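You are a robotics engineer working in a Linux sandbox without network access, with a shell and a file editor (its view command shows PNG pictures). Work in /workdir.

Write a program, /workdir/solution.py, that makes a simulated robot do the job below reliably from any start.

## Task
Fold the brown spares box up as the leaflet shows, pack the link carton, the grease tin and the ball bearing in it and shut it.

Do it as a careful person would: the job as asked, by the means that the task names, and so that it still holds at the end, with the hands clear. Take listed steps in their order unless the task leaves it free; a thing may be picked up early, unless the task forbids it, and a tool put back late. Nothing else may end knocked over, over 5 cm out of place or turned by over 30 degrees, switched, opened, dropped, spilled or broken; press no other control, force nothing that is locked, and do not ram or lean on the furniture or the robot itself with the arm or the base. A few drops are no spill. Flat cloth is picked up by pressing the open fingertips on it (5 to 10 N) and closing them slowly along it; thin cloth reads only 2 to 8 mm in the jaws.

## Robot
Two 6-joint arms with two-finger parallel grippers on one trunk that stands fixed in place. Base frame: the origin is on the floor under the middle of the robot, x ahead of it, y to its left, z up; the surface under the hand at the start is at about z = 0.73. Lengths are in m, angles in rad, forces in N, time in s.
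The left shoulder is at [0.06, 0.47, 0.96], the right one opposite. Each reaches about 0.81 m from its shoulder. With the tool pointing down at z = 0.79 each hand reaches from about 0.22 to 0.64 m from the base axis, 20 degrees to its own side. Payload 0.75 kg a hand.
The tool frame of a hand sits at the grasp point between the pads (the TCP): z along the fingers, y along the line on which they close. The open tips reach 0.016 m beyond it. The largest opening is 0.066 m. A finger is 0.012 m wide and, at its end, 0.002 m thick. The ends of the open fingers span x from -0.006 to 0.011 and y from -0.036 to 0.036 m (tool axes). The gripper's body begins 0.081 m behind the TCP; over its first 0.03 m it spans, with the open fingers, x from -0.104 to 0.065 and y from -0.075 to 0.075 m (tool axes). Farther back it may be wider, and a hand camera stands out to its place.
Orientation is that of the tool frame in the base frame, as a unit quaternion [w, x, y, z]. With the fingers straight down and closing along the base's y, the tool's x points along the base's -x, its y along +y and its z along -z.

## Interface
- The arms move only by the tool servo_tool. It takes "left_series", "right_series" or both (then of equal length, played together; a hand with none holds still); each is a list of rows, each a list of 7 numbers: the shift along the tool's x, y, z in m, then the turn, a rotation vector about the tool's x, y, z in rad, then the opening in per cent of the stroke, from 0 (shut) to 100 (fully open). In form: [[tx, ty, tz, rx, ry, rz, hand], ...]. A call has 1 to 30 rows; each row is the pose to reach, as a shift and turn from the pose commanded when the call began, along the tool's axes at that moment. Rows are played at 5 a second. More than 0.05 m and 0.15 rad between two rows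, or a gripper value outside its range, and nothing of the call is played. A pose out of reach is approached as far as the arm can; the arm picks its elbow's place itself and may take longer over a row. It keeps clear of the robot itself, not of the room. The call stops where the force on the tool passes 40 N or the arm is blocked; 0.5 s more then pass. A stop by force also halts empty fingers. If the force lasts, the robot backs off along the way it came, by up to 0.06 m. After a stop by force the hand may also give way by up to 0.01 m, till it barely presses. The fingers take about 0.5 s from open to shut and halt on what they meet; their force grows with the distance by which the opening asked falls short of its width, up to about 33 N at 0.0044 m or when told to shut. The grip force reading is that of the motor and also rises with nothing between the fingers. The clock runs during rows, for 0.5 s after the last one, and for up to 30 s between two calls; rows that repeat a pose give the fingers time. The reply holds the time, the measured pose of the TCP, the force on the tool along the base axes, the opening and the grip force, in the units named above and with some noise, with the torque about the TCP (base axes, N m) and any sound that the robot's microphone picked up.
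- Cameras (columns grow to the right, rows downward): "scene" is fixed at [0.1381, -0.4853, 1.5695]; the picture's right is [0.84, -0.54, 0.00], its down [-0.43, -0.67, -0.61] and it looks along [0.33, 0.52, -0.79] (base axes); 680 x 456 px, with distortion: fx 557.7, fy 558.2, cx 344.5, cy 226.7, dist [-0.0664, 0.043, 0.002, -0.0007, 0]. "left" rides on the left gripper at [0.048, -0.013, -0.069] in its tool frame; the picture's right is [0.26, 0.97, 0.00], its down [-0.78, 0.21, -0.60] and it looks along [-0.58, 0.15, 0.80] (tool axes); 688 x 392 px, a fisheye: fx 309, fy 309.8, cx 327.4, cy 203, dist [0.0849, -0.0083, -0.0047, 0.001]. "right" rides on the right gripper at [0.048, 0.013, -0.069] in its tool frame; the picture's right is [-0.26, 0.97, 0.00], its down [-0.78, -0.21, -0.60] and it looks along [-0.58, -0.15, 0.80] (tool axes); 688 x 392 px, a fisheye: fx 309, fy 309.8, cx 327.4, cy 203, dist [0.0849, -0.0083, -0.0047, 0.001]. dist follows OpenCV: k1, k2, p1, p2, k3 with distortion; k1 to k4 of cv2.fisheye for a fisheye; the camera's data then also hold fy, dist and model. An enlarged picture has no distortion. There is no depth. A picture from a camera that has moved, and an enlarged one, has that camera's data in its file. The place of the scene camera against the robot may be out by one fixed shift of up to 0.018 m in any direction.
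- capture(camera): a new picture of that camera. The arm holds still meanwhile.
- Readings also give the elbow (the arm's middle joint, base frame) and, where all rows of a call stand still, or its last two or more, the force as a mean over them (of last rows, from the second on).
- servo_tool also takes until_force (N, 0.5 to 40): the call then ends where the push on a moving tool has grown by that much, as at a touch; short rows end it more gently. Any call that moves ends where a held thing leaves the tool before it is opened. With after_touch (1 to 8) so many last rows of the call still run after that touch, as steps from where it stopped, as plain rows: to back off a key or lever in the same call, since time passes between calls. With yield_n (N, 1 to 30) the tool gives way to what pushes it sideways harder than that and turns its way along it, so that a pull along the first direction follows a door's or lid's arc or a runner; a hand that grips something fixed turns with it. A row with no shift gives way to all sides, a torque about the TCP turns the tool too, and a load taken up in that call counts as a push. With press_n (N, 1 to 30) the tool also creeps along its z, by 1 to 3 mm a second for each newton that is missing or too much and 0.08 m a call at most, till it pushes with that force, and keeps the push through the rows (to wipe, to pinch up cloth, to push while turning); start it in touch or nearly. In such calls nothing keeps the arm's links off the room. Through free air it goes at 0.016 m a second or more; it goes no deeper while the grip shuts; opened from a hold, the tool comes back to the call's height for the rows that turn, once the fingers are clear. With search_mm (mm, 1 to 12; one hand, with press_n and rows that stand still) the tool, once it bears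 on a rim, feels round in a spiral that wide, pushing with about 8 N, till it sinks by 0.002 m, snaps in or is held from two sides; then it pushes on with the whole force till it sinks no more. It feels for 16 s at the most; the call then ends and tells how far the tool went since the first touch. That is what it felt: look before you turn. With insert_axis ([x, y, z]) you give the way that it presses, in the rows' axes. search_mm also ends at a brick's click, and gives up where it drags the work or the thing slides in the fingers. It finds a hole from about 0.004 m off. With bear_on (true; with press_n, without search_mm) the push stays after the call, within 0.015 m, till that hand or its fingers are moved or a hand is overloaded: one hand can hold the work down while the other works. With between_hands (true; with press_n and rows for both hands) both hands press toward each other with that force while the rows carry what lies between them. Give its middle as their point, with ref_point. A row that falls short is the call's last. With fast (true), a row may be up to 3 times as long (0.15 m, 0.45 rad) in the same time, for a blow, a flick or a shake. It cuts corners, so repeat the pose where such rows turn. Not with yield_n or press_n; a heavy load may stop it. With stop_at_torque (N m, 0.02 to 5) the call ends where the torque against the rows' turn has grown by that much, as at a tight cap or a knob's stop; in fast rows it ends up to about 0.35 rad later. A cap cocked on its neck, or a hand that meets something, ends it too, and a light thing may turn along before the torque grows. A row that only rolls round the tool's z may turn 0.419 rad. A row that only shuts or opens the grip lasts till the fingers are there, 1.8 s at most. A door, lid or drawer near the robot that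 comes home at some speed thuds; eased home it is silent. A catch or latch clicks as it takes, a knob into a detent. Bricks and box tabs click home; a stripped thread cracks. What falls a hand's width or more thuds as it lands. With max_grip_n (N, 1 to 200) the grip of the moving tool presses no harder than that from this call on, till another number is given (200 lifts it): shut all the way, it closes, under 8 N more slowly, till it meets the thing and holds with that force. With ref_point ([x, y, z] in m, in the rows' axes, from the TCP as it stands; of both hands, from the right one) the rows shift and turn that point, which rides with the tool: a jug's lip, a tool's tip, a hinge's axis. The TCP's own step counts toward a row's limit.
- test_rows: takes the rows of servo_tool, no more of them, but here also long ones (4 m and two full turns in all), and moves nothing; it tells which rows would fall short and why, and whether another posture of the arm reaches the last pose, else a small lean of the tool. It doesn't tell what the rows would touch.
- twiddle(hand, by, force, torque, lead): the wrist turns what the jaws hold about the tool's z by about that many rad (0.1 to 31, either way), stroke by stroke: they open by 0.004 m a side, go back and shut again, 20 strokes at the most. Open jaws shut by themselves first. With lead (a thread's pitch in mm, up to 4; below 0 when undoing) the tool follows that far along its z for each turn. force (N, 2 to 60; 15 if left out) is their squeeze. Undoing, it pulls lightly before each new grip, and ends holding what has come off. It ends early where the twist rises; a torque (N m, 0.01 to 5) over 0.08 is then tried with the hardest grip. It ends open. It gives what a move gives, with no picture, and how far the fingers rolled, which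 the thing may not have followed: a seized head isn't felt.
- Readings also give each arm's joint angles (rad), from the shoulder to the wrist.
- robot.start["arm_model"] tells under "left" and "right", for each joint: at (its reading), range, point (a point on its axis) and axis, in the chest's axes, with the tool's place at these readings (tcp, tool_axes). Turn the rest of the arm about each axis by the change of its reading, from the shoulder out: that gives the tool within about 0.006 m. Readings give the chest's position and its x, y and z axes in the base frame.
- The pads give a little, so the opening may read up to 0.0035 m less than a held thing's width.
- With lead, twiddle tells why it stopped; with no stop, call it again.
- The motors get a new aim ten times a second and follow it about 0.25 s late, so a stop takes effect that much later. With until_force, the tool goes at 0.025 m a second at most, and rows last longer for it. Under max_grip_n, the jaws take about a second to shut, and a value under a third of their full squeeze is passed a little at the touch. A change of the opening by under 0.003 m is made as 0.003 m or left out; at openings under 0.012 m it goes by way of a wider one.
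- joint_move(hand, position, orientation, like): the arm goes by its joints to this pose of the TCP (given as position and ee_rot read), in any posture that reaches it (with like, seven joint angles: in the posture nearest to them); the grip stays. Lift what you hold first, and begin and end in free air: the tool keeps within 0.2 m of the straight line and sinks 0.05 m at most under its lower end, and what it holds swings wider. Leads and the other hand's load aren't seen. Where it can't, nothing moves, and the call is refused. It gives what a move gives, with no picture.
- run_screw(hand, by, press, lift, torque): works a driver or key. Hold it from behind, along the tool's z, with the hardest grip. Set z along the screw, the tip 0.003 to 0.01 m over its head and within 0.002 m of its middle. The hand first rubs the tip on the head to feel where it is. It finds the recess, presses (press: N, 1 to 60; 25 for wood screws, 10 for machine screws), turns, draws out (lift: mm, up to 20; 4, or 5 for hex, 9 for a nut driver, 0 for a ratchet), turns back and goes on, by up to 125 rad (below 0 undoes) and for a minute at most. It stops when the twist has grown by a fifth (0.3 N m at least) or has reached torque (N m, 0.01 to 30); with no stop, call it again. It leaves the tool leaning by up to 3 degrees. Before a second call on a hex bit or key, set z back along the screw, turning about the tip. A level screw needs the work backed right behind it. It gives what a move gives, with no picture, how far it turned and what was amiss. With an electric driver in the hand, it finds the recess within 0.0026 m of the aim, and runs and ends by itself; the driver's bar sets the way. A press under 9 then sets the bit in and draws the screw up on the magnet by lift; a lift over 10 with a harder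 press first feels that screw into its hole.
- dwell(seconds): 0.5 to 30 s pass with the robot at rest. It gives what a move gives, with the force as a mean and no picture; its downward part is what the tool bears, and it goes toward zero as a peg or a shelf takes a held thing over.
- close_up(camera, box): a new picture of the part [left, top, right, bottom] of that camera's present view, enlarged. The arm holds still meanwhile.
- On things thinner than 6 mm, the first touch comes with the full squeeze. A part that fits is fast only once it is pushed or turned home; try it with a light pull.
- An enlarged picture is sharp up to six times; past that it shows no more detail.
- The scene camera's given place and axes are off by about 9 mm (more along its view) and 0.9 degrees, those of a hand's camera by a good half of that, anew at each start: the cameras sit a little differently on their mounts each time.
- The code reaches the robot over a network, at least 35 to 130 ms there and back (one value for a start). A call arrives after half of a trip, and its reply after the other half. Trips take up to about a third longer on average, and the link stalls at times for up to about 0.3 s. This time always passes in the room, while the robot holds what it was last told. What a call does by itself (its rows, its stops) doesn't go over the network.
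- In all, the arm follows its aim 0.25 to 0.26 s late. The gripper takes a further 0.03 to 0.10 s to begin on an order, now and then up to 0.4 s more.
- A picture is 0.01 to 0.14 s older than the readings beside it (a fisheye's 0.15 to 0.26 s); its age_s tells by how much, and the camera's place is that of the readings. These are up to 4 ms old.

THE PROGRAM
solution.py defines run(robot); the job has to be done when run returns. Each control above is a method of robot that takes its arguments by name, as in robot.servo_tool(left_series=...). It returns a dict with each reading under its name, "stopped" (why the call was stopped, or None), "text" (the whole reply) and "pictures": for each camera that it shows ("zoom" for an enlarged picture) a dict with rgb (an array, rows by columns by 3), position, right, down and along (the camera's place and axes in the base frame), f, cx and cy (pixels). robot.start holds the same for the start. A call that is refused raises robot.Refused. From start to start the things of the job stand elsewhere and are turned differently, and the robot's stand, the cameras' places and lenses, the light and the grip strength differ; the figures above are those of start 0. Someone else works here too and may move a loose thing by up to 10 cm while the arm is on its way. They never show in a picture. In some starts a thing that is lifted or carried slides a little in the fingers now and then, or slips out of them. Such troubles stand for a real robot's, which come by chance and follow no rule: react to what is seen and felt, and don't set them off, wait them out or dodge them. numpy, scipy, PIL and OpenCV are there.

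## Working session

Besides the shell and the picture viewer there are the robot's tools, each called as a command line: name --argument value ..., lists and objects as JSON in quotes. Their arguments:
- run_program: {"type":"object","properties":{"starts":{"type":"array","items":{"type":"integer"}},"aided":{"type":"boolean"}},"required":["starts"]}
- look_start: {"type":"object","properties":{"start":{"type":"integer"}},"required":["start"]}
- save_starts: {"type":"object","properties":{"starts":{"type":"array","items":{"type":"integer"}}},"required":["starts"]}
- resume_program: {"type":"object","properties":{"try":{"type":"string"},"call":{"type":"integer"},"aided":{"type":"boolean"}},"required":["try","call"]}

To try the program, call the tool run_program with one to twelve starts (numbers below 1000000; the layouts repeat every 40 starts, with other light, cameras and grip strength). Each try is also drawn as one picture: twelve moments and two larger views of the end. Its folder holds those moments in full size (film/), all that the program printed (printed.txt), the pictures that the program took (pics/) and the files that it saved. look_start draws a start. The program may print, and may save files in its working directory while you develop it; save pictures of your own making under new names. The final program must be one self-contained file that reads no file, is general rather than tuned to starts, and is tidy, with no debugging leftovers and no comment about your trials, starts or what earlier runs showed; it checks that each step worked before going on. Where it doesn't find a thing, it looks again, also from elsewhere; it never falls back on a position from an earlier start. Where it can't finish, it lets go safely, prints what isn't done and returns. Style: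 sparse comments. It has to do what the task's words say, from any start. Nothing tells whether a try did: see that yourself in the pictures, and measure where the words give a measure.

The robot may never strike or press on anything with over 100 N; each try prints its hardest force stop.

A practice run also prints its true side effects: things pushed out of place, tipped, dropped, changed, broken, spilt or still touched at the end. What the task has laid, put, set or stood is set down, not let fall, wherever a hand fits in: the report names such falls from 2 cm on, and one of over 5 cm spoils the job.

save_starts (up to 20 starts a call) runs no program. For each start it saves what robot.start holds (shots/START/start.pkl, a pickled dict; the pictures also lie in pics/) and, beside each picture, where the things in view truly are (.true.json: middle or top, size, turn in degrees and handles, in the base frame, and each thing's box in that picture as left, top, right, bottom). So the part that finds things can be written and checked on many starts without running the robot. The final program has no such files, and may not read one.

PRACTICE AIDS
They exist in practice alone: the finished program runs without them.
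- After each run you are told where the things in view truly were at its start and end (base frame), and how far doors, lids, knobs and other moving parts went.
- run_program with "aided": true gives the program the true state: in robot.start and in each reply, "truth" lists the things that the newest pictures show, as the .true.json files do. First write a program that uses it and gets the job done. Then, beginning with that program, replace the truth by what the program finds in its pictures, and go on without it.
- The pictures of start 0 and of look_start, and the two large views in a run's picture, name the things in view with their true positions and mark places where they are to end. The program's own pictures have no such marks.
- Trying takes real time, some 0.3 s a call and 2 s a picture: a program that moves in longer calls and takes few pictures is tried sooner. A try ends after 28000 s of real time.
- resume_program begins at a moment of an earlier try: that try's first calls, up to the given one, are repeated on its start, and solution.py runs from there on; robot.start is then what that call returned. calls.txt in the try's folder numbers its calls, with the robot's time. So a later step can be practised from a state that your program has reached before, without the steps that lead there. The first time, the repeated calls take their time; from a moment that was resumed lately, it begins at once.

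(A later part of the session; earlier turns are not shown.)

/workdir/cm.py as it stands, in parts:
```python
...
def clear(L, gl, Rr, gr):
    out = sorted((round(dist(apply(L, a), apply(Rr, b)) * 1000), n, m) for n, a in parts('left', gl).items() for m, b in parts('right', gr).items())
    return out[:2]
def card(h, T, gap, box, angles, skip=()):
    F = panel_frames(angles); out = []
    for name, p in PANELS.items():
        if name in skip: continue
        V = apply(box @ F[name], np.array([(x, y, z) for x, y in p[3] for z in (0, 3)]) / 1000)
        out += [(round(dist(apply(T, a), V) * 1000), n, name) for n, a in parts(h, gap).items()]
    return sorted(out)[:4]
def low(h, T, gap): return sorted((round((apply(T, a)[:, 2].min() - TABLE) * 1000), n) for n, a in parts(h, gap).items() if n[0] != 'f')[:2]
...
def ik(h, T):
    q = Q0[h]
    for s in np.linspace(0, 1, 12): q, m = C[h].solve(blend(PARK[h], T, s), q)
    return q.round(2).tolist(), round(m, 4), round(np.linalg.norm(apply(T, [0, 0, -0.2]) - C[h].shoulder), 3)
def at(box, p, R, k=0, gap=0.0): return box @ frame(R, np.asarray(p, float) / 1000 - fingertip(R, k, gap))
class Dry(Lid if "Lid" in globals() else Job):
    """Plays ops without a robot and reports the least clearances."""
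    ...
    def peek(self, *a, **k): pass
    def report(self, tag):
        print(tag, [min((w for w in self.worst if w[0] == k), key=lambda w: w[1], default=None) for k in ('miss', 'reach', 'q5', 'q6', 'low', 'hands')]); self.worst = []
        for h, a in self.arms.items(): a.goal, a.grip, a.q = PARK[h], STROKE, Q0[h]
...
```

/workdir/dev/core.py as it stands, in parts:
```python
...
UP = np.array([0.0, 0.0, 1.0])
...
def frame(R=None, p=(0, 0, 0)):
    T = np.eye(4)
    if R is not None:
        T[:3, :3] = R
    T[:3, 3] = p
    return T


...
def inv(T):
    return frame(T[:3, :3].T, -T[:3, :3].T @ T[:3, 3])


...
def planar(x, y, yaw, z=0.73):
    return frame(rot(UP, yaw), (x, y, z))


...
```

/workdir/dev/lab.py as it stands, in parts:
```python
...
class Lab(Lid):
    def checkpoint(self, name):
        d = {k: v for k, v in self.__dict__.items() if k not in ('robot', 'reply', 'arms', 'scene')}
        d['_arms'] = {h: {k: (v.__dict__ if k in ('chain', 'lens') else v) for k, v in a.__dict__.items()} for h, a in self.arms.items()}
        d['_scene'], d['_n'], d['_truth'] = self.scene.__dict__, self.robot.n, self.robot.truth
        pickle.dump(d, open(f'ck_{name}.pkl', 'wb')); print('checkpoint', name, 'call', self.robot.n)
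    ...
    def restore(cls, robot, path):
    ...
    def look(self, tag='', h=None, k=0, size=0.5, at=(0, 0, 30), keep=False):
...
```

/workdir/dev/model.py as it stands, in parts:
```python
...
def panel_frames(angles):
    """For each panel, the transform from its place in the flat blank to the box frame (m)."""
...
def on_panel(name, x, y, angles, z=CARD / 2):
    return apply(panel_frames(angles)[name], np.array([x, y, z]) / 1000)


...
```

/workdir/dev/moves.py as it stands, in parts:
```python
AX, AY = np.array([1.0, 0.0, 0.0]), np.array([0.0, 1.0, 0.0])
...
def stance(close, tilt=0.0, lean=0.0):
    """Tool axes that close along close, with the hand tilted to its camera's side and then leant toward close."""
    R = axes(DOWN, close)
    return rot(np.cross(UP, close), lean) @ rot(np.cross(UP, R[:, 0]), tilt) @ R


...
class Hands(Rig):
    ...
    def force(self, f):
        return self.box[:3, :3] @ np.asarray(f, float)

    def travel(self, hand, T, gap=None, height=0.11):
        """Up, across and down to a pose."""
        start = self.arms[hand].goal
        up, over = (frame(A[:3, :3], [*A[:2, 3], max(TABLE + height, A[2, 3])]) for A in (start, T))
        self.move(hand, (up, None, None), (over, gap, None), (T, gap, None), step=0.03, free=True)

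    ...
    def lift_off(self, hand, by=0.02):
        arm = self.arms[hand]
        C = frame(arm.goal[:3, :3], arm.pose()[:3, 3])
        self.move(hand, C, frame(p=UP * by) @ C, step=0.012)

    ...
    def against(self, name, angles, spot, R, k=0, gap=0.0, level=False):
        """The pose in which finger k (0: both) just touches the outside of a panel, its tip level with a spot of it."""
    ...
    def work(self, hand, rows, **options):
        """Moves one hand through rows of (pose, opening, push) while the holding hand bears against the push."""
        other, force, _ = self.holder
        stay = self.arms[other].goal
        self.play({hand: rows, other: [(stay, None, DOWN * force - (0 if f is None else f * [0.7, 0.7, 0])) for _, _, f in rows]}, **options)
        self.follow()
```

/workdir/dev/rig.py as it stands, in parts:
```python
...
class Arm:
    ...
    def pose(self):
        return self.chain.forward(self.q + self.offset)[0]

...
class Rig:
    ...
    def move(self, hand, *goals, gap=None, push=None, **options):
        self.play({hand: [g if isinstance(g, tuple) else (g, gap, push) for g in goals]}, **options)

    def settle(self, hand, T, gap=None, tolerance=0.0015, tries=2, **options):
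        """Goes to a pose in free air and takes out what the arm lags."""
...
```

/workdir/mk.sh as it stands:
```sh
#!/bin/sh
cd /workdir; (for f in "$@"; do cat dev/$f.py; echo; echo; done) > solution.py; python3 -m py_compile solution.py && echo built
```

```bash
cd /workdir && cat dev/vision.py dev/kin.py; cat cm.py; cat t3.py; cat mont.py; cat an.py
```

```text
MOUNT = {h: frame(Rot.from_matrix([[0.2565 * k, -0.7755, -0.5769], [0.9665, 0.2059 * k, 0.1529 * k],
                                   [0.0, -0.5968, 0.8024]]).as_matrix(), (0.0477, -0.0126 * k, -0.0697))
         for h, k in (('left', 1), ('right', -1))}
EDGES = edge_samples()


def chroma(rgb):
    im = cv2.blur(rgb, (3, 3)).astype(np.float32) + 2
    return np.log(im[..., 0] / im[..., 1]), np.log(im[..., 2] / im[..., 1]), im.mean(2)


def card_mask(rgb):
    """Pixels of the card's colour, and of the table's."""
    a, b, v = chroma(rgb)
    seed = (a > 0.1) & (a < 0.45) & (a - b > 0.38) & (a - b < 0.9) & (v > 50)
    if seed.sum() < 50:
        return seed, a < -0.06
    a0, b0, v0 = np.median(a[seed]), np.median(b[seed]), np.median(v[seed])
    card = (np.hypot((a - a0) * 1.3, b - b0) < 0.14) & (v > 0.3 * v0)
    return card, (a < a0 - 0.25) & (b < b0 + 0.3) & (v > 0.25 * v0)


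def sample(img, uv):
    uv = uv.astype(np.float32)
    flat = uv.reshape(-1, uv.shape[-2], 2)
    out = cv2.remap(img, flat[..., 0], flat[..., 1], cv2.INTER_LINEAR, borderMode=cv2.BORDER_REPLICATE)
    return out.reshape(uv.shape[:-1] + img.shape[2:])


def in_picture(cam, uv, margin=3):
    h, w = cam.rgb.shape[:2]
    ok = (uv[..., 0] > margin) & (uv[..., 1] > margin) & (uv[..., 0] < w - 1 - margin) & (uv[..., 1] < h - 1 - margin)
    if cam.model == 'fisheye':
        ok &= np.linalg.norm((uv - cam.c) / cam.f, axis=-1) < 1.12
    return ok


def steepest(profiles, steps):
    """Place and size of the steepest fall of each profile."""
    g = -np.gradient(profiles, axis=1) / (steps[1] - steps[0])
    j = np.clip(g.argmax(1), 1, len(steps) - 2)
    i = np.arange(len(j))
    lo, mid, hi = g[i, j - 1], g[i, j], g[i, j + 1]
    d = np.clip(0.5 * (lo - hi) / np.minimum(lo - 2 * mid + hi, -1e-6), -1, 1)
    return steps[j] + d * (steps[1] - steps[0]), mid * ((j > 1) & (j < len(steps) - 2))


def gauss_newton(residual, x, prior, scale, rounds=4, centre=None):
    """Robust least squares; prior holds the standard deviation of each parameter about centre."""
    x = np.array(x, float)
    prior = np.asarray(prior, float)
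    centre = np.zeros(len(x)) if centre is None else centre
    for _ in range(rounds):
        r = residual(x)
        J = np.column_stack([(residual(x + d) - r) / d.sum() for d in np.diag(np.minimum(prior, 0.1) * 1e-3)])
        w = 1 / (1 + (r / scale) ** 2) / scale**2
        H = J.T @ (J * w[:, None]) + np.diag(prior**-2.0)
        x -= np.linalg.solve(H, J.T @ (w * r) + (x - centre) / prior**2)
    return x, np.linalg.inv(H)


def nudge(x):
    return frame(Rot.from_rotvec(x[3:6]).as_matrix(), x[:3])


def fit_mount(cam, hand, gap):
    """The hand camera's pose in the tool frame, from the outline of the fingertips against the card."""
    A, B, S = [], [], []
    for k in (-1, 1):
        g = gap * 500
        a, b, c = np.array([[8.2, g + 2.1, 16], [8.2, g - 0.15, 16], [-1.5, g - 0.15, 16]])
        for p, q in ((a + 40 * np.array([0.213, 0.394, -1]), a), (b, c), (c, c + 40 * np.array([-0.349, 0.093, -1]))):
            for t in np.linspace(0.15, 0.85, 9):
                A.append((p + (q - p) * t) * [1, k, 1] / 1000)
                B.append((q - p) * [1, k, 1] / 1e5)
                S.append(k)
    A, B, S = np.array(A), np.array(B), np.array(S)
    grey = cv2.GaussianBlur(np.sqrt(cam.rgb.astype(np.float32).mean(2)), (0, 0), 0.7)

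    def outline(x):
        E = inv(MOUNT[hand] @ nudge(x))
        u = cam.pixels(apply(E, A))
        t = cam.pixels(apply(E, A + B)) - u
        t /= np.linalg.norm(t, axis=1)[:, None]
        return u, np.column_stack([-t[:, 1], t[:, 0]]) * S[:, None]

    def contrast(x):
        u, n = outline(x)
        v = sample(grey, u[:, None] + np.array([-4.0, 4.0])[None, :, None] * n[:, None])
        return np.clip(v[:, 1] - v[:, 0], -2, 3).sum()

    grid = np.arange(-0.012, 0.0121, 0.0015)
    x = max((np.array([a, b, c, 0, 0, 0]) for a in grid for b in grid for c in grid[::3]), key=contrast)
    for reach in (8, 5, 3, 3):
        u, n = outline(x)
        steps = np.linspace(-reach, reach, 4 * reach + 1)
        at, size = steepest(-sample(grey, u[:, None] + steps[None, :, None] * n[:, None]) ** 2, steps)
        seen, ok = u + at[:, None] * n, size > 6
        x, _ = gauss_newton(lambda x: ((seen - outline(x)[0]) * n).sum(1) * ok, x, [0.005] * 3 + [0.007] * 3, reach / 6)
    miss = np.abs(((seen - outline(x)[0]) * n).sum(1))
    return MOUNT[hand] @ nudge(x), np.mean(ok & (miss < 0.7))


def search_blank(cam, centre, reach, yaws):
    """Coarse place (x, y, yaw) of the flat blank in a picture, and the share of it that matches."""
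    cell = 0.004
    card, table = card_mask(cam.rgb)
    n = int((reach + 0.38) / cell)
    gy, gx = np.meshgrid(np.arange(-n, n + 1) * cell + centre[1], np.arange(-n, n + 1) * cell + centre[0])
    local = apply(inv(cam.T), np.stack([gx, gy, np.full_like(gx, TABLE + 0.003)], -1))
    uv = cam.pixels(local)
    seen = in_picture(cam, uv) & (local[..., 2] > 0.02)
    top = sample(card.astype(np.float32) - table, uv) * seen
    m = int(0.38 / cell)
    best = (-1e9,)
    for yaw in yaws:
        shape = np.zeros((2 * m + 1, 2 * m + 1), np.uint8)
        for p in PANELS.values():
            q = np.array(p[3]) / 1000 @ rot(UP, yaw)[:2, :2].T / cell + m
            cv2.fillPoly(shape, [np.round(q[:, ::-1] * 8).astype(np.int32)], 1, shift=3)
        ring = cv2.dilate(shape, np.ones((11, 11), np.uint8)) - shape
        score = cv2.matchTemplate(top, shape.astype(np.float32) - ring, cv2.TM_CCORR)
        i, j = np.unravel_index(score.argmax(), score.shape)
        if score[i, j] > best[0]:
            best = (score[i, j], gx[i + m, 0], gy[0, j + m], yaw, score[i, j] / (shape.sum() + ring.sum()))
    return best[1:4], best[4]


def finger_shadow(cam, mount, gap):
    """The pixels of a hand camera that its own fingers hide."""
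    mask = np.zeros(cam.rgb.shape[:2], np.uint8)
    for k in (-1, 1):
        V = finger_hull(gap, k)
        t = np.linspace(0, 1, 8)[:, None, None, None]
        P = (V[:, None] * t + V[None] * (1 - t)).reshape(-1, 3)
        uv = cam.pixels(apply(inv(mount), P))
        cv2.fillConvexPoly(mask, cv2.convexHull(uv.astype(np.int32)), 1)
    return cv2.dilate(mask, np.ones((9, 9), np.uint8)) > 0


def finger_hull(gap, k):
    g = gap * 500
    rings = [(16, -1.5, 8.2, -0.2, 2.1), (-38, -23, 23, 4.5, 23), (-52, -31, 33, 6, 25.5), (-62, -31, 33, 6.5, 25.5)]
    return np.array([(x, k * (g + y), z) for z, x0, x1, y0, y1 in rings for x in (x0, x1) for y in (y0, y1)]) / 1000


def edge_points(angles, eye):
    """The cut edges in the box frame, on the face that is turned to the eye: points, outward normals, tangents."""
    names, xy, nxy, _ = EDGES
    F = panel_frames(angles)
    P, N, D = np.zeros((3, len(names), 3))
    for name, T in F.items():
        k = names == name
        mid = apply(T, np.column_stack([xy[k], np.full(k.sum(), CARD / 2)]) / 1000)
        facing = np.sign((eye - mid) @ T[:3, 2])[:, None]
        P[k] = mid + facing * T[:3, 2] * CARD / 2000
        N[k] = nxy[k] @ T[:3, :2].T
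        D[k] = np.cross(N[k], T[:3, 2])
    return P, N, D


def fit_flat(cam, T, hidden=None, reaches=(14, 8, 5, 3, 2), prior=(0.03, 0.1)):
    """Refines T, the flat blank's pose in the camera's axes. Gives the pose, its covariance and the edge points that agree."""
    card, _ = card_mask(cam.rgb)
    card = cv2.blur(card.astype(np.float32), (3, 3))
    red = cv2.GaussianBlur(cam.rgb[..., 0].astype(np.float32), (0, 0), 0.7)
    P, N, D = edge_points({}, inv(T)[:3, 3])
    slot = EDGES[3]
    x = np.zeros(6)
    for reach in reaches:
        Tx = T @ nudge(x)
        u = cam.pixels(apply(Tx, P))
        t = cam.pixels(apply(Tx, P + D * 1e-4)) - u
        t /= np.linalg.norm(t, axis=1)[:, None]
        n = np.column_stack([-t[:, 1], t[:, 0]])
        scale = ((cam.pixels(apply(Tx, P + N * 1e-3)) - u) * n).sum(1)
        n *= np.sign(scale)[:, None]
        px = np.maximum(np.abs(scale) * reach, 3.0)
        steps = np.linspace(-1, 1, 41)
        uv = u[:, None] + steps[None, :, None] * (n * px[:, None])[:, None]
        inside = sample(card, uv)
        at, size = steepest(inside if reach > 5 else sample(red, uv), steps)
        ok = in_picture(cam, uv).all(1) & (apply(Tx, P)[:, 2] > 0.02) & (inside[:, :3].mean(1) > 0.5) & (size > 0)
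        ok &= np.where(slot, reach <= 3, inside[:, -3:].mean(1) < 0.5)
        if hidden is not None:
            ok &= sample(hidden.astype(np.float32), uv).max(1) < 0.5
        if ok.sum() < 12:
            return Tx, None, 0
        seen = (u + n * (at * px)[:, None])[ok]

        def miss(x):
            return ((seen - cam.pixels(apply(T @ nudge(x), P[ok]))) * n[ok]).sum(1)

        x, cov = gauss_newton(miss, x, [prior[0]] * 3 + [prior[1]] * 3, max(0.6, np.median(px[ok]) / 6))
    cam.marks = (seen, np.abs(miss(x)))
    return T @ nudge(x), cov, int(np.sum(np.abs(miss(x)) < 1.0))
class Chain:
    """One arm's six joints, from the robot's own description."""

    def __init__(self, start, hand):
        m = start['arm_model'][hand]
        self.used = [i for i, a in enumerate(m['axis']) if np.any(a)]
        chest = frame(np.array(start['chest axes'], float).T, start['chest position'])
        self.at = np.array(m['at'])[self.used]
        self.range = np.array(m['range'])[self.used]
        self.point = apply(chest, np.array(m['point'])[self.used])
        self.axis = np.array([unit(chest[:3, :3] @ m['axis'][i]) for i in self.used])
        self.tool = chest @ frame(Rot.from_matrix(np.array(m['tool_axes']).T).as_matrix(), m['tcp'])
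        self.shoulder = self.point[1]

    def forward(self, q):
        """Tool pose, and each joint's point and axis."""
        T = np.eye(4)
        points, dirs = np.zeros((2, 6, 3))
        for i in range(6):
            points[i], dirs[i] = T[:3, :3] @ self.point[i] + T[:3, 3], T[:3, :3] @ self.axis[i]
            R = cv2.Rodrigues(self.axis[i] * (q[i] - self.at[i]))[0]
            T = T @ frame(R, self.point[i] - R @ self.point[i])
        return T @ self.tool, points, dirs

    def jacobian(self, q):
        T, points, dirs = self.forward(q)
        return T, np.vstack([np.cross(dirs, T[:3, 3] - points).T, dirs.T])

    def solve(self, goal, q):
        """Joint angles near q for this pose, and what is missing (m, with 0.2 m a radian)."""
        q = np.array(q, float)
        w = np.array([1, 1, 1, 0.2, 0.2, 0.2])
        for _ in range(40):
            T, J = self.jacobian(q)
            e = np.r_[goal[:3, 3] - T[:3, 3], cv2.Rodrigues(goal[:3, :3] @ T[:3, :3].T)[0][:, 0]] * w
            if np.linalg.norm(e) < 2e-4:
                break
            J = J * w[:, None]
            d = np.linalg.solve(J.T @ J + 1e-4 * np.eye(6), J.T @ e)
            q = np.clip(q + d * min(1, 0.3 / np.abs(d).max()), self.range[:, 0] + 0.03, self.range[:, 1] - 0.03)
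            q[2] = max(q[2], 0.25)
        return q, np.linalg.norm(e)
"""Offline clearance model of the two grippers (dev only)."""
import pickle, numpy as np
from scipy.spatial import ConvexHull, cKDTree
from solution import *
np.set_printoptions(suppress=True, linewidth=200, precision=2)
def cube(x, y, z): return np.array([(a, b, c) for a in x for b in y for c in z]) / 1000
def parts(h, gap):
    k = -1 if h == 'left' else 1
    return dict(fa=finger_hull(gap, -1), fb=finger_hull(gap, 1), bar=cube((-30, 30), (-75, 75), (-80, -112)), motor=cube((-35, 35), (-35, 35), (-110, -225)),
                dummy=cube((-106, -30), (-24, 24), (-95, -145)), cam=cube((30, 66), (13 * k - 20, 13 * k + 20), (-62, -105)))
rng = np.random.default_rng(0)
def surf(V, n=900):
    H = ConvexHull(V); tri = V[H.simplices]; a = np.linalg.norm(np.cross(tri[:, 1] - tri[:, 0], tri[:, 2] - tri[:, 0]), axis=1)
    t = tri[rng.choice(len(tri), n, p=a / a.sum())]; w = rng.dirichlet([0.6] * 3, n)
    return np.vstack([(t * w[..., None]).sum(1), V])
def dist(A, B):
    d = cKDTree(surf(A)).query(surf(B))[0].min()
    e = ConvexHull(A).equations; inside = (surf(B) @ e[:, :3].T + e[:, 3]).max(1).min()
    return inside if inside < 0 else d
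def clear(L, gl, Rr, gr):
    out = sorted((round(dist(apply(L, a), apply(Rr, b)) * 1000), n, m) for n, a in parts('left', gl).items() for m, b in parts('right', gr).items())
    return out[:2]
def card(h, T, gap, box, angles, skip=()):
    F = panel_frames(angles); out = []
    for name, p in PANELS.items():
        if name in skip: continue
        V = apply(box @ F[name], np.array([(x, y, z) for x, y in p[3] for z in (0, 3)]) / 1000)
        out += [(round(dist(apply(T, a), V) * 1000), n, name) for n, a in parts(h, gap).items()]
    return sorted(out)[:4]
def low(h, T, gap): return sorted((round((apply(T, a)[:, 2].min() - TABLE) * 1000), n) for n, a in parts(h, gap).items() if n[0] != 'f')[:2]
st = pickle.load(open('shots/12/start.pkl', 'rb'))
C = {h: Chain(st, h) for h in HANDS}
Q0 = {h: C[h].solve(PARK[h], np.array(st[h + '_joint angles'])[C[h].used])[0] for h in HANDS}
def ik(h, T):
    q = Q0[h]
    for s in np.linspace(0, 1, 12): q, m = C[h].solve(blend(PARK[h], T, s), q)
    return q.round(2).tolist(), round(m, 4), round(np.linalg.norm(apply(T, [0, 0, -0.2]) - C[h].shoulder), 3)
def at(box, p, R, k=0, gap=0.0): return box @ frame(R, np.asarray(p, float) / 1000 - fingertip(R, k, gap))
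class Dry(Lid if "Lid" in globals() else Job):
    """Plays ops without a robot and reports the least clearances."""
    def __init__(self, box, angles):
        class R_: start = st
        super().__init__(R_()); self.box, self.angles = box, dict(angles); self.worst = []
        for h, a in self.arms.items(): a.goal, a.grip, a.q = PARK[h], STROKE, Q0[h]
    def play(self, paths, **kw):
        for goals in zip(*paths.values()):
            for h, (T, gap, push) in zip(paths, goals):
                a = self.arms[h]
                miss = 0
                for s in np.linspace(0.1, 1, 10):
                    a.q, m = a.chain.solve(blend(a.goal, T, s), a.q); miss = max(miss, m); self.worst += [('q5', round(a.q[4], 2), h), ('miss', -round(m, 3), h)]
                a.goal, a.grip = T, a.grip if gap is None else gap; a.gap = a.grip
                d = np.linalg.norm(apply(T, [0, 0, -0.2]) - a.chain.shoulder)
                self.worst += [('reach', -round(d, 3), h), ('q5', round(abs(a.q[4]), 2), h), ('q6', -round(abs(a.q[5]), 2), h), ('low', *low(h, T, a.grip)[0], h)]
            L, R = self.arms['left'], self.arms['right']
            if np.linalg.norm(L.goal[:3, 3] - R.goal[:3, 3]) < 0.3: self.worst.append(('hands', *clear(L.goal, L.grip, R.goal, R.grip)[0], self.tip('right').round()))
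    def peek(self, *a, **k): pass
    def report(self, tag):
        print(tag, [min((w for w in self.worst if w[0] == k), key=lambda w: w[1], default=None) for k in ('miss', 'reach', 'q5', 'q6', 'low', 'hands')]); self.worst = []
        for h, a in self.arms.items(): a.goal, a.grip, a.q = PARK[h], STROKE, Q0[h]
np.set_printoptions(legacy='1.25')
from cm import *
A={'side+':90,'side-':90,'bear+':66,'bear-':66,'fear+':90,'fear-':90,'inner':90,'top':90,'front':90,'wing+':28,'wing-':28,'flap':28}
B=planar(0.385,-0.11,0)
for lt,ln in ((8,8),(8,2),(2,8)):
  d=Dry(B,A)
  for s,n in ((-1,'wing-'),):
    d.hold('right', (-22*s, 174), stance(AX, -22), 20, STROKE)
    d.fold_up(n,255,stance(AX,lt,ln*s),STROKE,160)
    d.report(n)
B=planar(0.385,0.15,0)
for lt,ln in ((22,8),(8,8),(2,8)):
  d=Dry(B,{'side-':28})
  d.hold('right', (22, -50), stance(-AX, 42), 20, STROKE)
  d.fold_up('side-',30,stance(AX,lt,-ln),STROKE,160)
  d.report('side-')
import sys,cv2,numpy as np,glob
def montage(files,cols=3,w=680,out='pics/m.png'):
    ims=[]
    for f in files:
        i=cv2.imread(f) if isinstance(f,str) else f
        i=cv2.resize(i,(w,int(i.shape[0]*w/i.shape[1])),interpolation=cv2.INTER_AREA)
        if isinstance(f,str): cv2.putText(i,f.split('/')[-1][:-4],(4,16),0,0.5,(0,255,255),1)
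        ims.append(i)
    rows=[]
    for r in range(0,len(ims),cols):
        row=ims[r:r+cols]; h=max(i.shape[0] for i in row)
        row=[np.pad(i,((0,h-i.shape[0]),(0,0),(0,0))) for i in row]
        row+= [np.zeros((h,w,3),np.uint8)]*(cols-len(row))
        rows.append(np.hstack(row))
    cv2.imwrite(out,np.vstack(rows))
if __name__=='__main__':
    run=sorted(glob.glob(f'runs/*{sys.argv[1]}_start*'))[-1] if sys.argv[1]!='-' else sorted(glob.glob('runs/*'))[-1]
    fs=sorted(f for f in glob.glob(run+'/pics/*.png') if not f.split('/')[-1].startswith('000'))
    sel=sys.argv[2] if len(sys.argv)>2 else ':'
    cols=int(sys.argv[3]) if len(sys.argv)>3 else 3
    w=int(sys.argv[4]) if len(sys.argv)>4 else 600
    if len(sys.argv)>5: fs=[f for f in fs if sys.argv[5] in f.split('/')[-1]]
    fs=eval(f'fs[{sel}]') if ':' in sel else [fs[int(i)] for i in sel.split(',')]
    montage(fs,cols,w)
import sys,json,glob,pickle
exec(open('/workdir/dev/core.py').read())
np.set_printoptions(suppress=True,linewidth=200,precision=4)
def load(path):
    d=json.load(open(path[:-4]+'.json')); d['rgb']=cv2.imread(path)[:,:,::-1].copy(); return Camera(d)
def rectify(cam,B,xr,yr,s,z=0.003):
    Y,X=np.meshgrid(np.arange(*yr,1/s),np.arange(*xr,1/s))
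    P=apply(B,np.stack([X/1000,Y/1000,np.full_like(X,z)],-1))
    uv=cam.project(P).astype(np.float32)
    return cv2.remap(cam.rgb,uv[...,0],uv[...,1],cv2.INTER_CUBIC)
```

```bash
cd /workdir && ls runs/055_start12 runs/055_start12/pics | head -60; cat runs/055_start12/printed.txt | tail -30; ls pics
```

```text
runs/055_start12:
calls.txt
ck_flap.pkl
ck_wings.pkl
film
film.png
pics
printed.txt
solution.py

runs/055_start12/pics:
628_zoom.json
628_zoom.png
639_zoom.json
639_zoom.png
643_zoom.json
643_zoom.png
654_zoom.json
654_zoom.png
659_zoom.json
659_zoom.png
   563l -74.9,252.4,27.9 / -9.5,252.2,35.3 g65.9/2 F-8,2,3 d-7,-1,-4 r0.6,0.4,0.1
   564l -50.1,259.0,7.2 / 15.1,260.2,14.6 g65.7/1 F-4,-1,5 d1,5,-11 r0.4,0.7,-1.1
top tip [-50.  259.5   7.2] F [-3.9 -1.1  5.3] gap 66 | flap=29 wing+=100 wing-=172 ??? | off [-0. -0.] 0 
   566l -94.6,258.0,18.6 / -29.5,257.6,25.5 g65.5/0 F2,-2,-2 d-2,4,-10 r0.9,1.0,0.1
wing-  | flap=29 wing+=98 wing-=90 ??? | off [-1.  0.] 0 
checkpoint wings call 569
   577l -1.8,256.5,38.4 / -1.8,294.5,24.9 g40.3/2 F-1,6,-0 d-1,3,-5 r-0.4,0.5,-0.1
   578l -8.9,232.3,20.9 / -8.6,269.9,7.6 g39.9/1 F-5,9,22 d-9,-2,-6 r-0.5,1.2,0.3
top tip [ -8.9 270.    7.6] F [-6.1 10.  23.1] gap 40 | flap=172 wing+=98 wing-=90 ??? | off [-1. -0.] 0 
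   581l -5.0,271.0,33.7 / -5.2,308.6,20.5 g39.9/0 F2,-2,-1 d-5,-1,-9 r-0.7,1.4,-0.3
flap  |  ??????????? | off [-2. -7.] 0 
checkpoint flap call 584
m.png
m1.png
```

View /workdir/runs/055_start12/film.png

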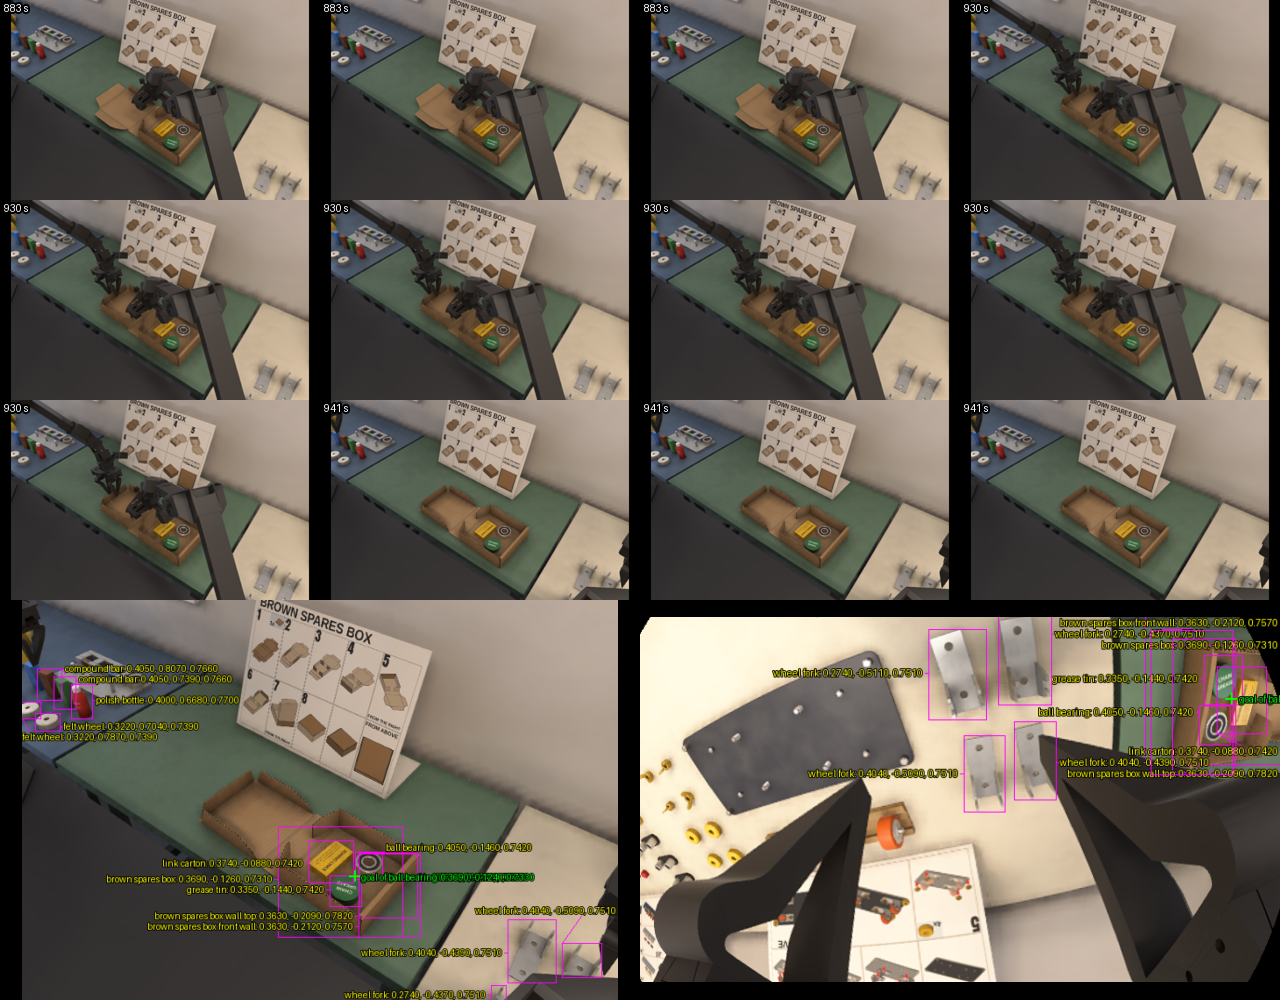

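View /workdir/runs/055_start12/pics/659_zoom.png

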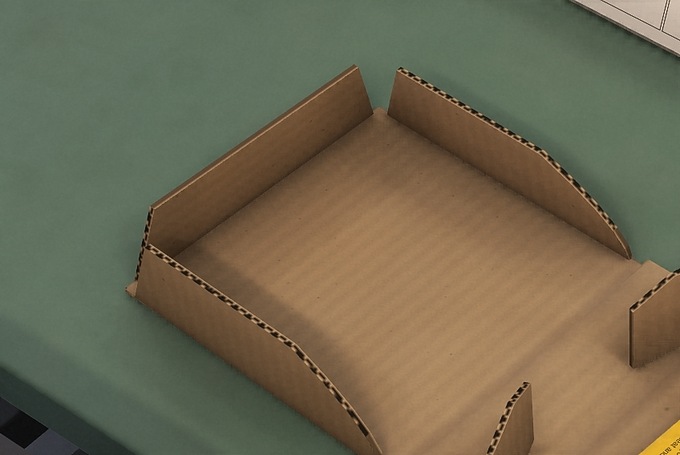

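```bash
cd /workdir && cat >> dev/lid.py <<'EOF'

    def grip_front(self, x=-45):
        R = stance(AY, 35)
        self.travel('right', self.at([x, -83, 68], R), 0.035)
        self.settle('right', self.at([x, -83, 60], R))
        self.move('right', self.at([x, -83, 28], R), step=0.012, hold=1)
        self.move('right', self.arms['right'].goal, gap=0, hold=4, max_grip_n=20)
        self.holder = ('right', 4, inv(self.arms['right'].pose()) @ self.box)

    def lift_lid(self, top=58):
        """Takes the near wing between the fingers, where it can turn as on a pin, and raises the lid by it."""
        def row(rise, gap, load=0.0):
            angles = {**self.angles, 'back': 0.72 * rise, 'lid': 0.28 * rise}
            p = on_panel('wing-', -100, 235, angles) * 1000
            return self.at(p, stance(AX, 8 - rise * 0.2)), gap, self.force(panel_frames(angles)['lid'][:3, 2] * load)

        start = row(0, 0.035)[0]
        self.travel('left', frame(p=UP * 0.03) @ start, 0.035)
        self.work('left', [row(0, 0.035)], step=0.012, hold=1)
        self.work('left', [row(0, 0)], hold=4, max_grip_n=12)
        self.work('left', [row(a, 0, 1.5) for a in np.linspace(8, top, 6)], step=0.012, hold=1)
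        self.peek('lifted', 'left', 0, 0.45, (0, 120, 60))
        self.work('left', [row(a, 0) for a in np.linspace(top - 10, 24, 3)], step=0.015)
        self.work('left', [row(24, 0.035)], hold=1, max_grip_n=200)
        self.move('left', frame(p=UP * 0.04) @ self.arms['left'].goal)

    def lid_row(self, rise, load=1.5, gap=0.04):
        back = min(0.72 * rise, 90)
        angles = dict(back=back, lid=rise - back)
        R = stance(AX, np.interp(rise, (20, 50, 130, 165, 180), (60, 66, 60, 50, 43)))
        T = self.against('lid', angles, (0, np.interp(rise, (20, 60), (280, 262))), R, 0, gap)
        return T, gap, self.force(panel_frames(angles)['lid'][:3, 2] * load)
EOF
./mk.sh core model vision kin rig calib moves pack job lid && cat > t3.py <<'EOF'
from cm import *
A={'side+':90,'side-':90,'bear+':66,'bear-':66,'fear+':90,'fear-':90,'inner':90,'top':90,'front':90,'wing+':90,'wing-':90,'flap':90}
for yc in (-0.126,-0.06):
  B=planar(0.378,yc,-4)
  d=Dry(B,A)
  d.grip_front(); Rg=d.arms['right'].goal
  d.lift_lid()
  d.report('lift')
  for rise in (15,20,30,45,60,90,120,135,150,165,180):
    T,g,f=d.lid_row(rise); back=min(0.72*rise,90); an={**A,'back':back,'lid':rise-back}
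    print(rise,((inv(B)@T@[0.003,0,0.016,1])[:3]*1000).round(),ik('left',T),low('left',T,g)[:1],card('left',T,g,B,an)[:3],card('right',Rg,0.01,B,an,('front','top','inner','fear-'))[:1],clear(T,g,Rg,0.01)[:1])
EOF
python3 t3.py
```

```text
built
lift [('miss', -0.0, 'right'), ('reach', -0.529, 'left'), ('q5', 0.57, 'right'), ('q6', -2.31, 'right'), ('low', 59, 'cam', 'right'), ('hands', 93, 'dummy', 'bar', array([-45., -83.,  28.]))]
15 [ -0. 280.  28.] ([0.36, 0.75, 1.96, 1.59, 0.98, -2.63], 0.0001, 0.386) [(12, 'cam')] [(-1, 'fa', 'flap'), (0, 'fa', 'lid'), (0, 'fb', 'flap')] [(-1, 'fb', 'side-')] [(305, 'fa', 'bar')]
20 [ -0. 276.  46.] ([0.37, 0.69, 1.97, 1.57, 0.97, -2.58], 0.0001, 0.383) [(30, 'cam')] [(-1, 'fb', 'flap'), (0, 'fa', 'flap'), (1, 'fb', 'lid')] [(-1, 'fb', 'side-')] [(297, 'fa', 'bar')]
30 [ -0. 261.  77.] ([0.4, 0.63, 1.97, 1.57, 0.99, -2.52], 0.0001, 0.382) [(58, 'cam')] [(1, 'fa', 'flap'), (1, 'fb', 'flap'), (1, 'fb', 'lid')] [(-1, 'fb', 'side-')] [(276, 'fa', 'bar')]
45 [ -0. 227. 117.] ([0.47, 0.56, 1.94, 1.61, 0.99, -2.42], 0.0001, 0.39) [(93, 'cam')] [(-1, 'fa', 'lid'), (-1, 'fb', 'lid'), (1, 'fa', 'flap')] [(-1, 'fb', 'side-')] [(239, 'fa', 'bar')]
60 [ -0. 190. 142.] ([0.55, 0.53, 1.87, 1.61, 0.94, -2.31], 0.0001, 0.405) [(117, 'cam')] [(3, 'fb', 'lid'), (5, 'fa', 'lid'), (8, 'fb', 'flap')] [(-2, 'fb', 'side-')] [(204, 'fa', 'bar')]
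90 [ -0. 111. 172.] ([0.71, 0.56, 1.66, 1.51, 0.79, -2.03], 0.0001, 0.451) [(152, 'cam')] [(3, 'fa', 'lid'), (3, 'fb', 'lid'), (22, 'fa', 'flap')] [(-1, 'fb', 'side-')] [(136, 'fa', 'bar')]
120 [ -0.  28. 161.] ([0.85, 0.73, 1.35, 1.36, 0.68, -1.76], 0.0, 0.508) [(144, 'cam')] [(1, 'fa', 'lid'), (3, 'fb', 'lid'), (30, 'fa', 'flap')] [(-1, 'fb', 'side-')] [(70, 'fa', 'bar')]
135 [ -0.  -0. 142.] ([0.9, 0.83, 1.2, 1.25, 0.65, -1.62], 0.0, 0.531) [(129, 'cam')] [(2, 'fa', 'lid'), (2, 'fb', 'lid'), (32, 'fa', 'flap')] [(-4, 'bar', 'wing-')] [(52, 'fa', 'bar')]
150 [ -0. -20. 118.] ([0.93, 0.93, 1.04, 1.06, 0.65, -1.42], 0.0, 0.552) [(112, 'cam')] [(2, 'fb', 'lid'), (5, 'fa', 'lid'), (33, 'fa', 'flap')] [(-4, 'bar', 'wing-')] [(41, 'fa', 'bar')]
165 [ -0. -34.  88.] ([0.96, 1.03, 0.89, 0.88, 0.68, -1.24], 0.0, 0.57) [(90, 'cam')] [(1, 'fa', 'lid'), (4, 'fb', 'lid'), (31, 'cam', 'lid')] [(-10, 'fb', 'lid')] [(31, 'fa', 'bar')]
180 [ -0. -39.  57.] ([0.98, 1.16, 0.68, 0.63, 0.78, -1.0], 0.0002, 0.589) [(71, 'cam')] [(1, 'fa', 'lid'), (3, 'fb', 'lid'), (18, 'cam', 'lid')] [(-5, 'fb', 'lid')] [(15, 'bar', 'bar')]
lift [('miss', -0.0, 'right'), ('reach', -0.474, 'left'), ('q5', 0.59, 'left'), ('q6', -2.13, 'right'), ('low', 59, 'cam', 'right'), ('hands', 94, 'dummy', 'bar', array([-45., -83.,  28.]))]
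15 [  0. 280.  28.] ([0.19, 0.72, 2.03, 1.46, 1.05, -2.69], 0.0001, 0.368) [(12, 'cam')] [(-1, 'fa', 'flap'), (-1, 'fb', 'flap'), (2, 'fa', 'lid')] [(-2, 'fb', 'side-')] [(305, 'fa', 'bar')]
20 [  0. 276.  46.] ([0.2, 0.67, 2.05, 1.44, 1.05, -2.65], 0.0001, 0.365) [(30, 'cam')] [(0, 'fb', 'flap'), (0, 'fb', 'lid'), (1, 'fa', 'lid')] [(-1, 'fb', 'side-')] [(297, 'fa', 'bar')]
30 [  0. 261.  77.] ([0.23, 0.59, 2.06, 1.46, 1.07, -2.58], 0.0001, 0.362) [(58, 'cam')] [(-1, 'fb', 'lid'), (0, 'fa', 'flap'), (0, 'fb', 'flap')] [(-1, 'fb', 'side-')] [(276, 'fa', 'bar')]
45 [  0. 227. 117.] ([0.31, 0.52, 2.04, 1.51, 1.08, -2.49], 0.0001, 0.365) [(93, 'cam')] [(-1, 'fa', 'lid'), (-1, 'fb', 'lid'), (1, 'fa', 'flap')] [(-1, 'fb', 'side-')] [(239, 'fa', 'bar')]
60 [  0. 190. 142.] ([0.4, 0.47, 2.0, 1.54, 1.03, -2.39], 0.0001, 0.375) [(117, 'cam')] [(1, 'fa', 'lid'), (4, 'fb', 'lid'), (9, 'fa', 'flap')] [(-2, 'fb', 'side-')] [(204, 'fa', 'bar')]
90 [  0. 111. 172.] ([0.59, 0.46, 1.85, 1.52, 0.88, -2.15], 0.0001, 0.411) [(152, 'cam')] [(3, 'fa', 'lid'), (5, 'fb', 'lid'), (22, 'fa', 'flap')] [(-2, 'fb', 'side-')] [(136, 'fa', 'bar')]
120 [  0.  28. 161.] ([0.76, 0.59, 1.61, 1.47, 0.74, -1.97], 0.0001, 0.46) [(144, 'cam')] [(2, 'fa', 'lid'), (2, 'fb', 'lid'), (30, 'fa', 'flap')] [(-2, 'fb', 'side-')] [(70, 'fa', 'bar')]
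135 [  0.  -0. 142.] ([0.81, 0.67, 1.5, 1.41, 0.69, -1.88], 0.0002, 0.481) [(129, 'cam')] [(2, 'fa', 'lid'), (4, 'fb', 'lid'), (32, 'fa', 'flap')] [(-4, 'bar', 'wing-')] [(52, 'fa', 'bar')]
150 [  0. -20. 118.] ([0.85, 0.75, 1.39, 1.27, 0.65, -1.73], 0.0, 0.501) [(112, 'cam')] [(1, 'fa', 'lid'), (1, 'fb', 'lid'), (33, 'fa', 'flap')] [(-4, 'bar', 'wing-')] [(42, 'fa', 'bar')]
165 [  0. -34.  88.] ([0.89, 0.83, 1.29, 1.12, 0.62, -1.58], 0.0, 0.517) [(90, 'cam')] [(2, 'fa', 'lid'), (2, 'fb', 'lid'), (31, 'cam', 'lid')] [(-10, 'fb', 'wing-')] [(31, 'fa', 'bar')]
180 [  0. -39.  57.] ([0.92, 0.92, 1.17, 0.87, 0.63, -1.34], 0.0, 0.535) [(71, 'cam')] [(2, 'fa', 'lid'), (2, 'fb', 'lid'), (18, 'cam', 'lid')] [(-5, 'fb', 'lid')] [(15, 'bar', 'bar')]
```

```bash
cd /workdir && sed -i 's/def grip_front(self, x=-45)/def grip_front(self, x=-30)/' dev/lid.py && cat > dev/e17.py <<'EOF'
def run(robot):
    g = Lab.restore(robot, '/workdir/runs/055_start12/ck_flap.pkl'); g.mute = ('side', 'fear', 'top', 'inne', 'fron')
    see = lambda t, **k: g.look(t, size=0.45, at=(0, 100, 50), **k)
    g.angles.update({'flap': 92, 'back': 0, 'lid': 0})
    g.grip_front(); g.trace = 'l'
    g.lift_lid(); see('released', keep=True)
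    rise = g.angles['back'] + g.angles['lid']
    first = g.lid_row(max(rise, 16), 0)
    g.travel('left', frame(p=g.force([0, 0.035, 0])) @ first[0], 0.04)
    g.checkpoint('scoop')
    g.work('left', [first] + [g.lid_row(r) for r in (28, 38, 50, 60)], step=0.015, hold=1); see('60', keep=True)
    g.work('left', [g.lid_row(r) for r in (75, 90)], step=0.015, hold=1); see('90', keep=True)
    g.work('left', [g.lid_row(r) for r in (105, 122)], step=0.015, hold=1); see('122', keep=True)
    g.move('right', g.arms['right'].goal, gap=0.03, hold=1, max_grip_n=200)
    g.move('right', g.arms['right'].goal @ frame(p=[0, 0, -0.045]))
    g.move('right', frame(p=[0, -0.1, 0]) @ g.arms['right'].goal)
    g.checkpoint('over')
    for r in (138, 152, 162, 168, 174, 180):
        g.move('left', g.lid_row(r), step=0.01, hold=1); g.look(str(r), size=0.3, at=(0, 0, 60), keep=True)
    g.move('left', g.lid_row(180, 8), step=0.01, hold=2); g.look('pressed', size=0.3, at=(0, 0, 60), keep=True)
    g.lift_off('left', 0.07); g.look('end', size=0.3, at=(0, 0, 60), keep=True)
EOF
./mk.sh core model vision kin rig calib moves pack job lid lab e17
```

```text
built
```

resume_program --try "055_start12" --call 584 --aided true

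```text
start 12: the program crashed; ended at 984 s after 29 calls; force stops 0; side effects: spares box lid is still touched; picture: runs/056_start12/film.png
truly, at the start (base frame, m): brown spares box middle [0.421, 0.032, 0.731], turned -1.0 degrees; link carton middle [0.562, -0.223, 0.739], turned -148.0 degrees; brown spares box inside top [0.421, 0.034, 0.733], turned -1.0 degrees; grease tin middle [0.316, -0.218, 0.739], turned 109.0 degrees; ball bearing middle [0.461, -0.201, 0.739], turned -28.0 degrees; brown spares box left side middle [0.314, 0.034, 0.731], turned to 0.0 degrees (shut 90.0, open 0.0); brown spares box left back ear middle [0.316, 0.145, 0.731], turned to 0.0 degrees (shut 90.0, open 0.0); brown spares box back wall middle [0.423, 0.144, 0.731], turned to -0.0 degrees (shut 90.0, open 0.0); wheel fork middle [0.404, -0.439, 0.751], turned -88.0 degrees; brown spares box left front ear middle [0.312, -0.078, 0.731], turned to -0.0 degrees (shut 90.0, open 0.0); brown spares box left lid wing middle [0.329, 0.255, 0.731], turned to 0.0 degrees (shut 90.0, open 0.0); brown spares box inner wall middle [0.417, -0.136, 0.731], turned to 0.0 degrees (shut 90.0, open 0.0); brown spares box front wall middle [0.418, -0.08, 0.731], turned to -0.0 degrees (shut 90.0, open 0.0); brown spares box lid middle [0.425, 0.25, 0.731], turned to 0.0 degrees (shut 90.0, open 0.0); wheel fork middle [0.274, -0.437, 0.751], turned -92.0 degrees; wheel fork middle [0.404, -0.509, 0.751], turned -93.0 degrees
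truly, at the end (base frame, m): brown spares box middle [0.338, -0.285, 0.731], turned -9.0 degrees; link carton middle [0.347, -0.243, 0.742], turned 168.0 degrees; brown spares box inside top [0.338, -0.283, 0.733], turned -9.0 degrees; grease tin middle [0.303, -0.292, 0.742], turned 98.0 degrees; ball bearing middle [0.373, -0.302, 0.742], turned -37.0 degrees; brown spares box lid middle [0.356, -0.167, 0.818], turned to 94.6 degrees (shut 90.0, open 0.0); brown spares box right lid wing middle [0.426, -0.198, 0.817], turned to 97.9 degrees (shut 90.0, open 0.0); brown spares box lid flap middle [0.351, -0.203, 0.89], turned to 99.0 degrees (shut 90.0, open 0.0); brown spares box wall top middle [0.325, -0.367, 0.782], turned to 85.3 degrees (shut 90.0, open 0.0); brown spares box left side middle [0.257, -0.272, 0.757], turned to 88.9 degrees (shut 90.0, open 0.0); brown spares box left front ear middle [0.273, -0.359, 0.757], turned to 89.6 degrees (shut 90.0, open 0.0); brown spares box inner wall middle [0.326, -0.364, 0.757], turned to 93.9 degrees (shut 90.0, open 0.0); brown spares box front wall middle [0.325, -0.371, 0.757], turned to 89.4 degrees (shut 90.0, open 0.0); brown spares box right back ear middle [0.404, -0.208, 0.757], turned to 83.3 degrees (shut 90.0, open 0.0); brown spares box left lid wing middle [0.273, -0.174, 0.817], turned to 79.0 degrees (shut 90.0, open 0.0); brown spares box back wall middle [0.355, -0.175, 0.735], turned to 7.3 degrees (shut 90.0, open 0.0)
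truly, parts that move: brown spares box left side turns from 90 (shut) to 0 (open) degrees: 0 at the start, 0 to 90 on the way, 88.9 at the end; brown spares box left back ear turns from 90 (shut) to 0 (open) degrees: 0 at the start, 0 to 66.8 on the way, 66.8 at the end; brown spares box back wall turns from 90 (shut) to 0 (open) degrees: -0 at the start, -0 to 7.3 on the way, 7.3 at the end; brown spares box left front ear turns from 90 (shut) to 0 (open) degrees: -0 at the start, -0 to 90.1 on the way, 89.6 at the end; brown spares box left lid wing turns from 90 (shut) to 0 (open) degrees: 0 at the start, 0 to 171.9 on the way, 79 at the end; brown spares box inner wall turns from 90 (shut) to 0 (open) degrees: 0 at the start, 0 to 93.9 on the way, 93.9 at the end; brown spares box front wall turns from 90 (shut) to 0 (open) degrees: -0 at the start, -0 to 90.5 on the way, 89.4 at the end; brown spares box lid turns from 90 (shut) to 0 (open) degrees: 0 at the start, 0 to 95 on the way, 94.6 at the end
r0.5,2.1,0.1
lifted tip [-81.3 169.7 120. ] F [-3.5 11.9 -3.3] gap 2 | bear-=66 flap=99 lid=45 wing-=90 ??? | off [-1.  3.] 1 z7 tilt4
   596l -83.1,214.0,68.7 / -80.8,214.0,68.6 g2.3/13 F2,-4,-1 d-5,-1,-9 r0.8,0.5,-0.1
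   597l -97.2,218.5,67.0 / -61.7,218.5,66.5 g35.5/0 F2,-3,-2 d-2,3,-11 r0.8,1.3,0.0
   598l -97.3,216.9,107.0 / -61.8,217.0,106.4 g35.5/0 F-0,0,-2 d-2,2,-11 r0.9,1.2,-0.2
released  | bear-=66 flap=99 lid=14 wing-=90 ??? | off [-1.  1.] 0 
checkpoint scoop call 600
   601l -22.2,190.9,125.7 / 16.1,190.9,125.2 g38.4/0 F0,0,-2 d-3,0,-12 r0.4,0.8,-0.7
60  | flap=99 lid=60 wing+=98 wing-=90 ??? | off [1. 0.] -1 
   603l -22.4,110.4,162.1 / 16.0,110.2,161.9 g38.4/0 F-3,3,1 d-3,-1,-6 r0.3,0.2,-0.1
90  | flap=99 lid=92 wing+=98 wing-=90 ??? | off [1. 0.] -1 
   605l 42.7,60.5,179.3 / 80.7,64.8,180.1 g38.2/0 F-1,25,18 d63,35,25 r-6.1,-1.9,-2.1
122  | flap=99 lid=92 wing+=98 wing-=87 ??? | off [22. -7.] -14 z8 tilt5
checkpoint over call 609
   610l -20.6,-1.2,120.5 / 20.3,-1.3,120.2 g40.9/0 F-4,7,1 d0,3,-13 r0.4,1.0,-0.3
138  | bear+=88 flap=99 lid=95 wing+=98 wing-=79 ??? | off [ -25. -114.] 0 
   612l -22.1,-18.2,96.2 / 18.8,-18.2,95.6 g40.9/0 F-5,8,2 d-1,4,-14 r0.4,1.2,-0.7
152  | back=7 bear+=83 flap=99 lid=95 wing+=98 wing-=79 ??? | off [ -26. -138.] 0 
   613l -22.1,-18.2,96.2 / 18.8,-18.2,95.6 g40.9/0 F-5,8,2 d-1,4,-14 r0.4,1.2,-0.7
Traceback (most recent call last):
  File "solution.py", line 1151, in run
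    g.move('left', g.lid_row(r), step=0.01, hold=1); g.look(str(r), size=0.3, at=(0, 0, 60), keep=True)
    ~~~~~~^^^^^^^^^^^^^^^^^^^^^^^^^^^^^^^^^^^^^^^^^
  File "solution.py", line 558, in move
    self.play({hand: [g if isinstance(g, tuple) else (g, gap, push) for g in goals]}, **options)
    ~~~~~~~~~^^^^^^^^^^^^^^^^^^^^^^^^^^^^^^^^^^^^^^^^^^^^^^^^^^^^^^^^^^^^^^^^^^^^^^^^^^^^^^^^^^^
  File "solution.py", line 1121, in play
    try: super().play(paths, **kw)
         ~~~~~~~~~~~~^^^^^^^^^^^^^
  File "solution.py", line 534, in play
    orders = {h: self.arms[h].orders(r)[:30] for h, r in rows.items()}
                 ~~~~~~~~~~~~~~~~~~~^^^
  File "solution.py", line 484, in orders
    raise Trouble(f'the {self.hand} hand cannot reach {T[:3, 3].round(3)}')
<run_path>.Trouble: the left hand cannot reach [ 0.39  -0.169  0.843]
```

```bash
cd /workdir && python3 mont.py 056 0:6 3 560 zoom; head -12 runs/056_start12/printed.txt
```

```text
   592l -97.0,235.0,20.7 / -62.1,235.0,20.4 g34.9/0 F-0,-1,1 d-2,0,-4 r0.5,0.3,-0.1
   593l -86.2,238.5,18.4 / -74.0,238.5,18.3 g12.2/0 F-0,-1,-1 d-3,3,-6 r0.5,0.8,-0.1
   594l -76.4,168.0,120.0 / -73.9,168.0,120.0 g2.5/13 F-4,12,-3 d3,11,-10 r0.5,2.1,0.1
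lifted tip [-81.3 169.7 120. ] F [-3.5 11.9 -3.3] gap 2 | bear-=66 flap=99 lid=45 wing-=90 ??? | off [-1.  3.] 1 z7 tilt4
   596l -83.1,214.0,68.7 / -80.8,214.0,68.6 g2.3/13 F2,-4,-1 d-5,-1,-9 r0.8,0.5,-0.1
   597l -97.2,218.5,67.0 / -61.7,218.5,66.5 g35.5/0 F2,-3,-2 d-2,3,-11 r0.8,1.3,0.0
   598l -97.3,216.9,107.0 / -61.8,217.0,106.4 g35.5/0 F-0,0,-2 d-2,2,-11 r0.9,1.2,-0.2
released  | bear-=66 flap=99 lid=14 wing-=90 ??? | off [-1.  1.] 0 
checkpoint scoop call 600
   601l -22.2,190.9,125.7 / 16.1,190.9,125.2 g38.4/0 F0,0,-2 d-3,0,-12 r0.4,0.8,-0.7
60  | flap=99 lid=60 wing+=98 wing-=90 ??? | off [1. 0.] -1 
   603l -22.4,110.4,162.1 / 16.0,110.2,161.9 g38.4/0 F-3,3,1 d-3,-1,-6 r0.3,0.2,-0.1
```

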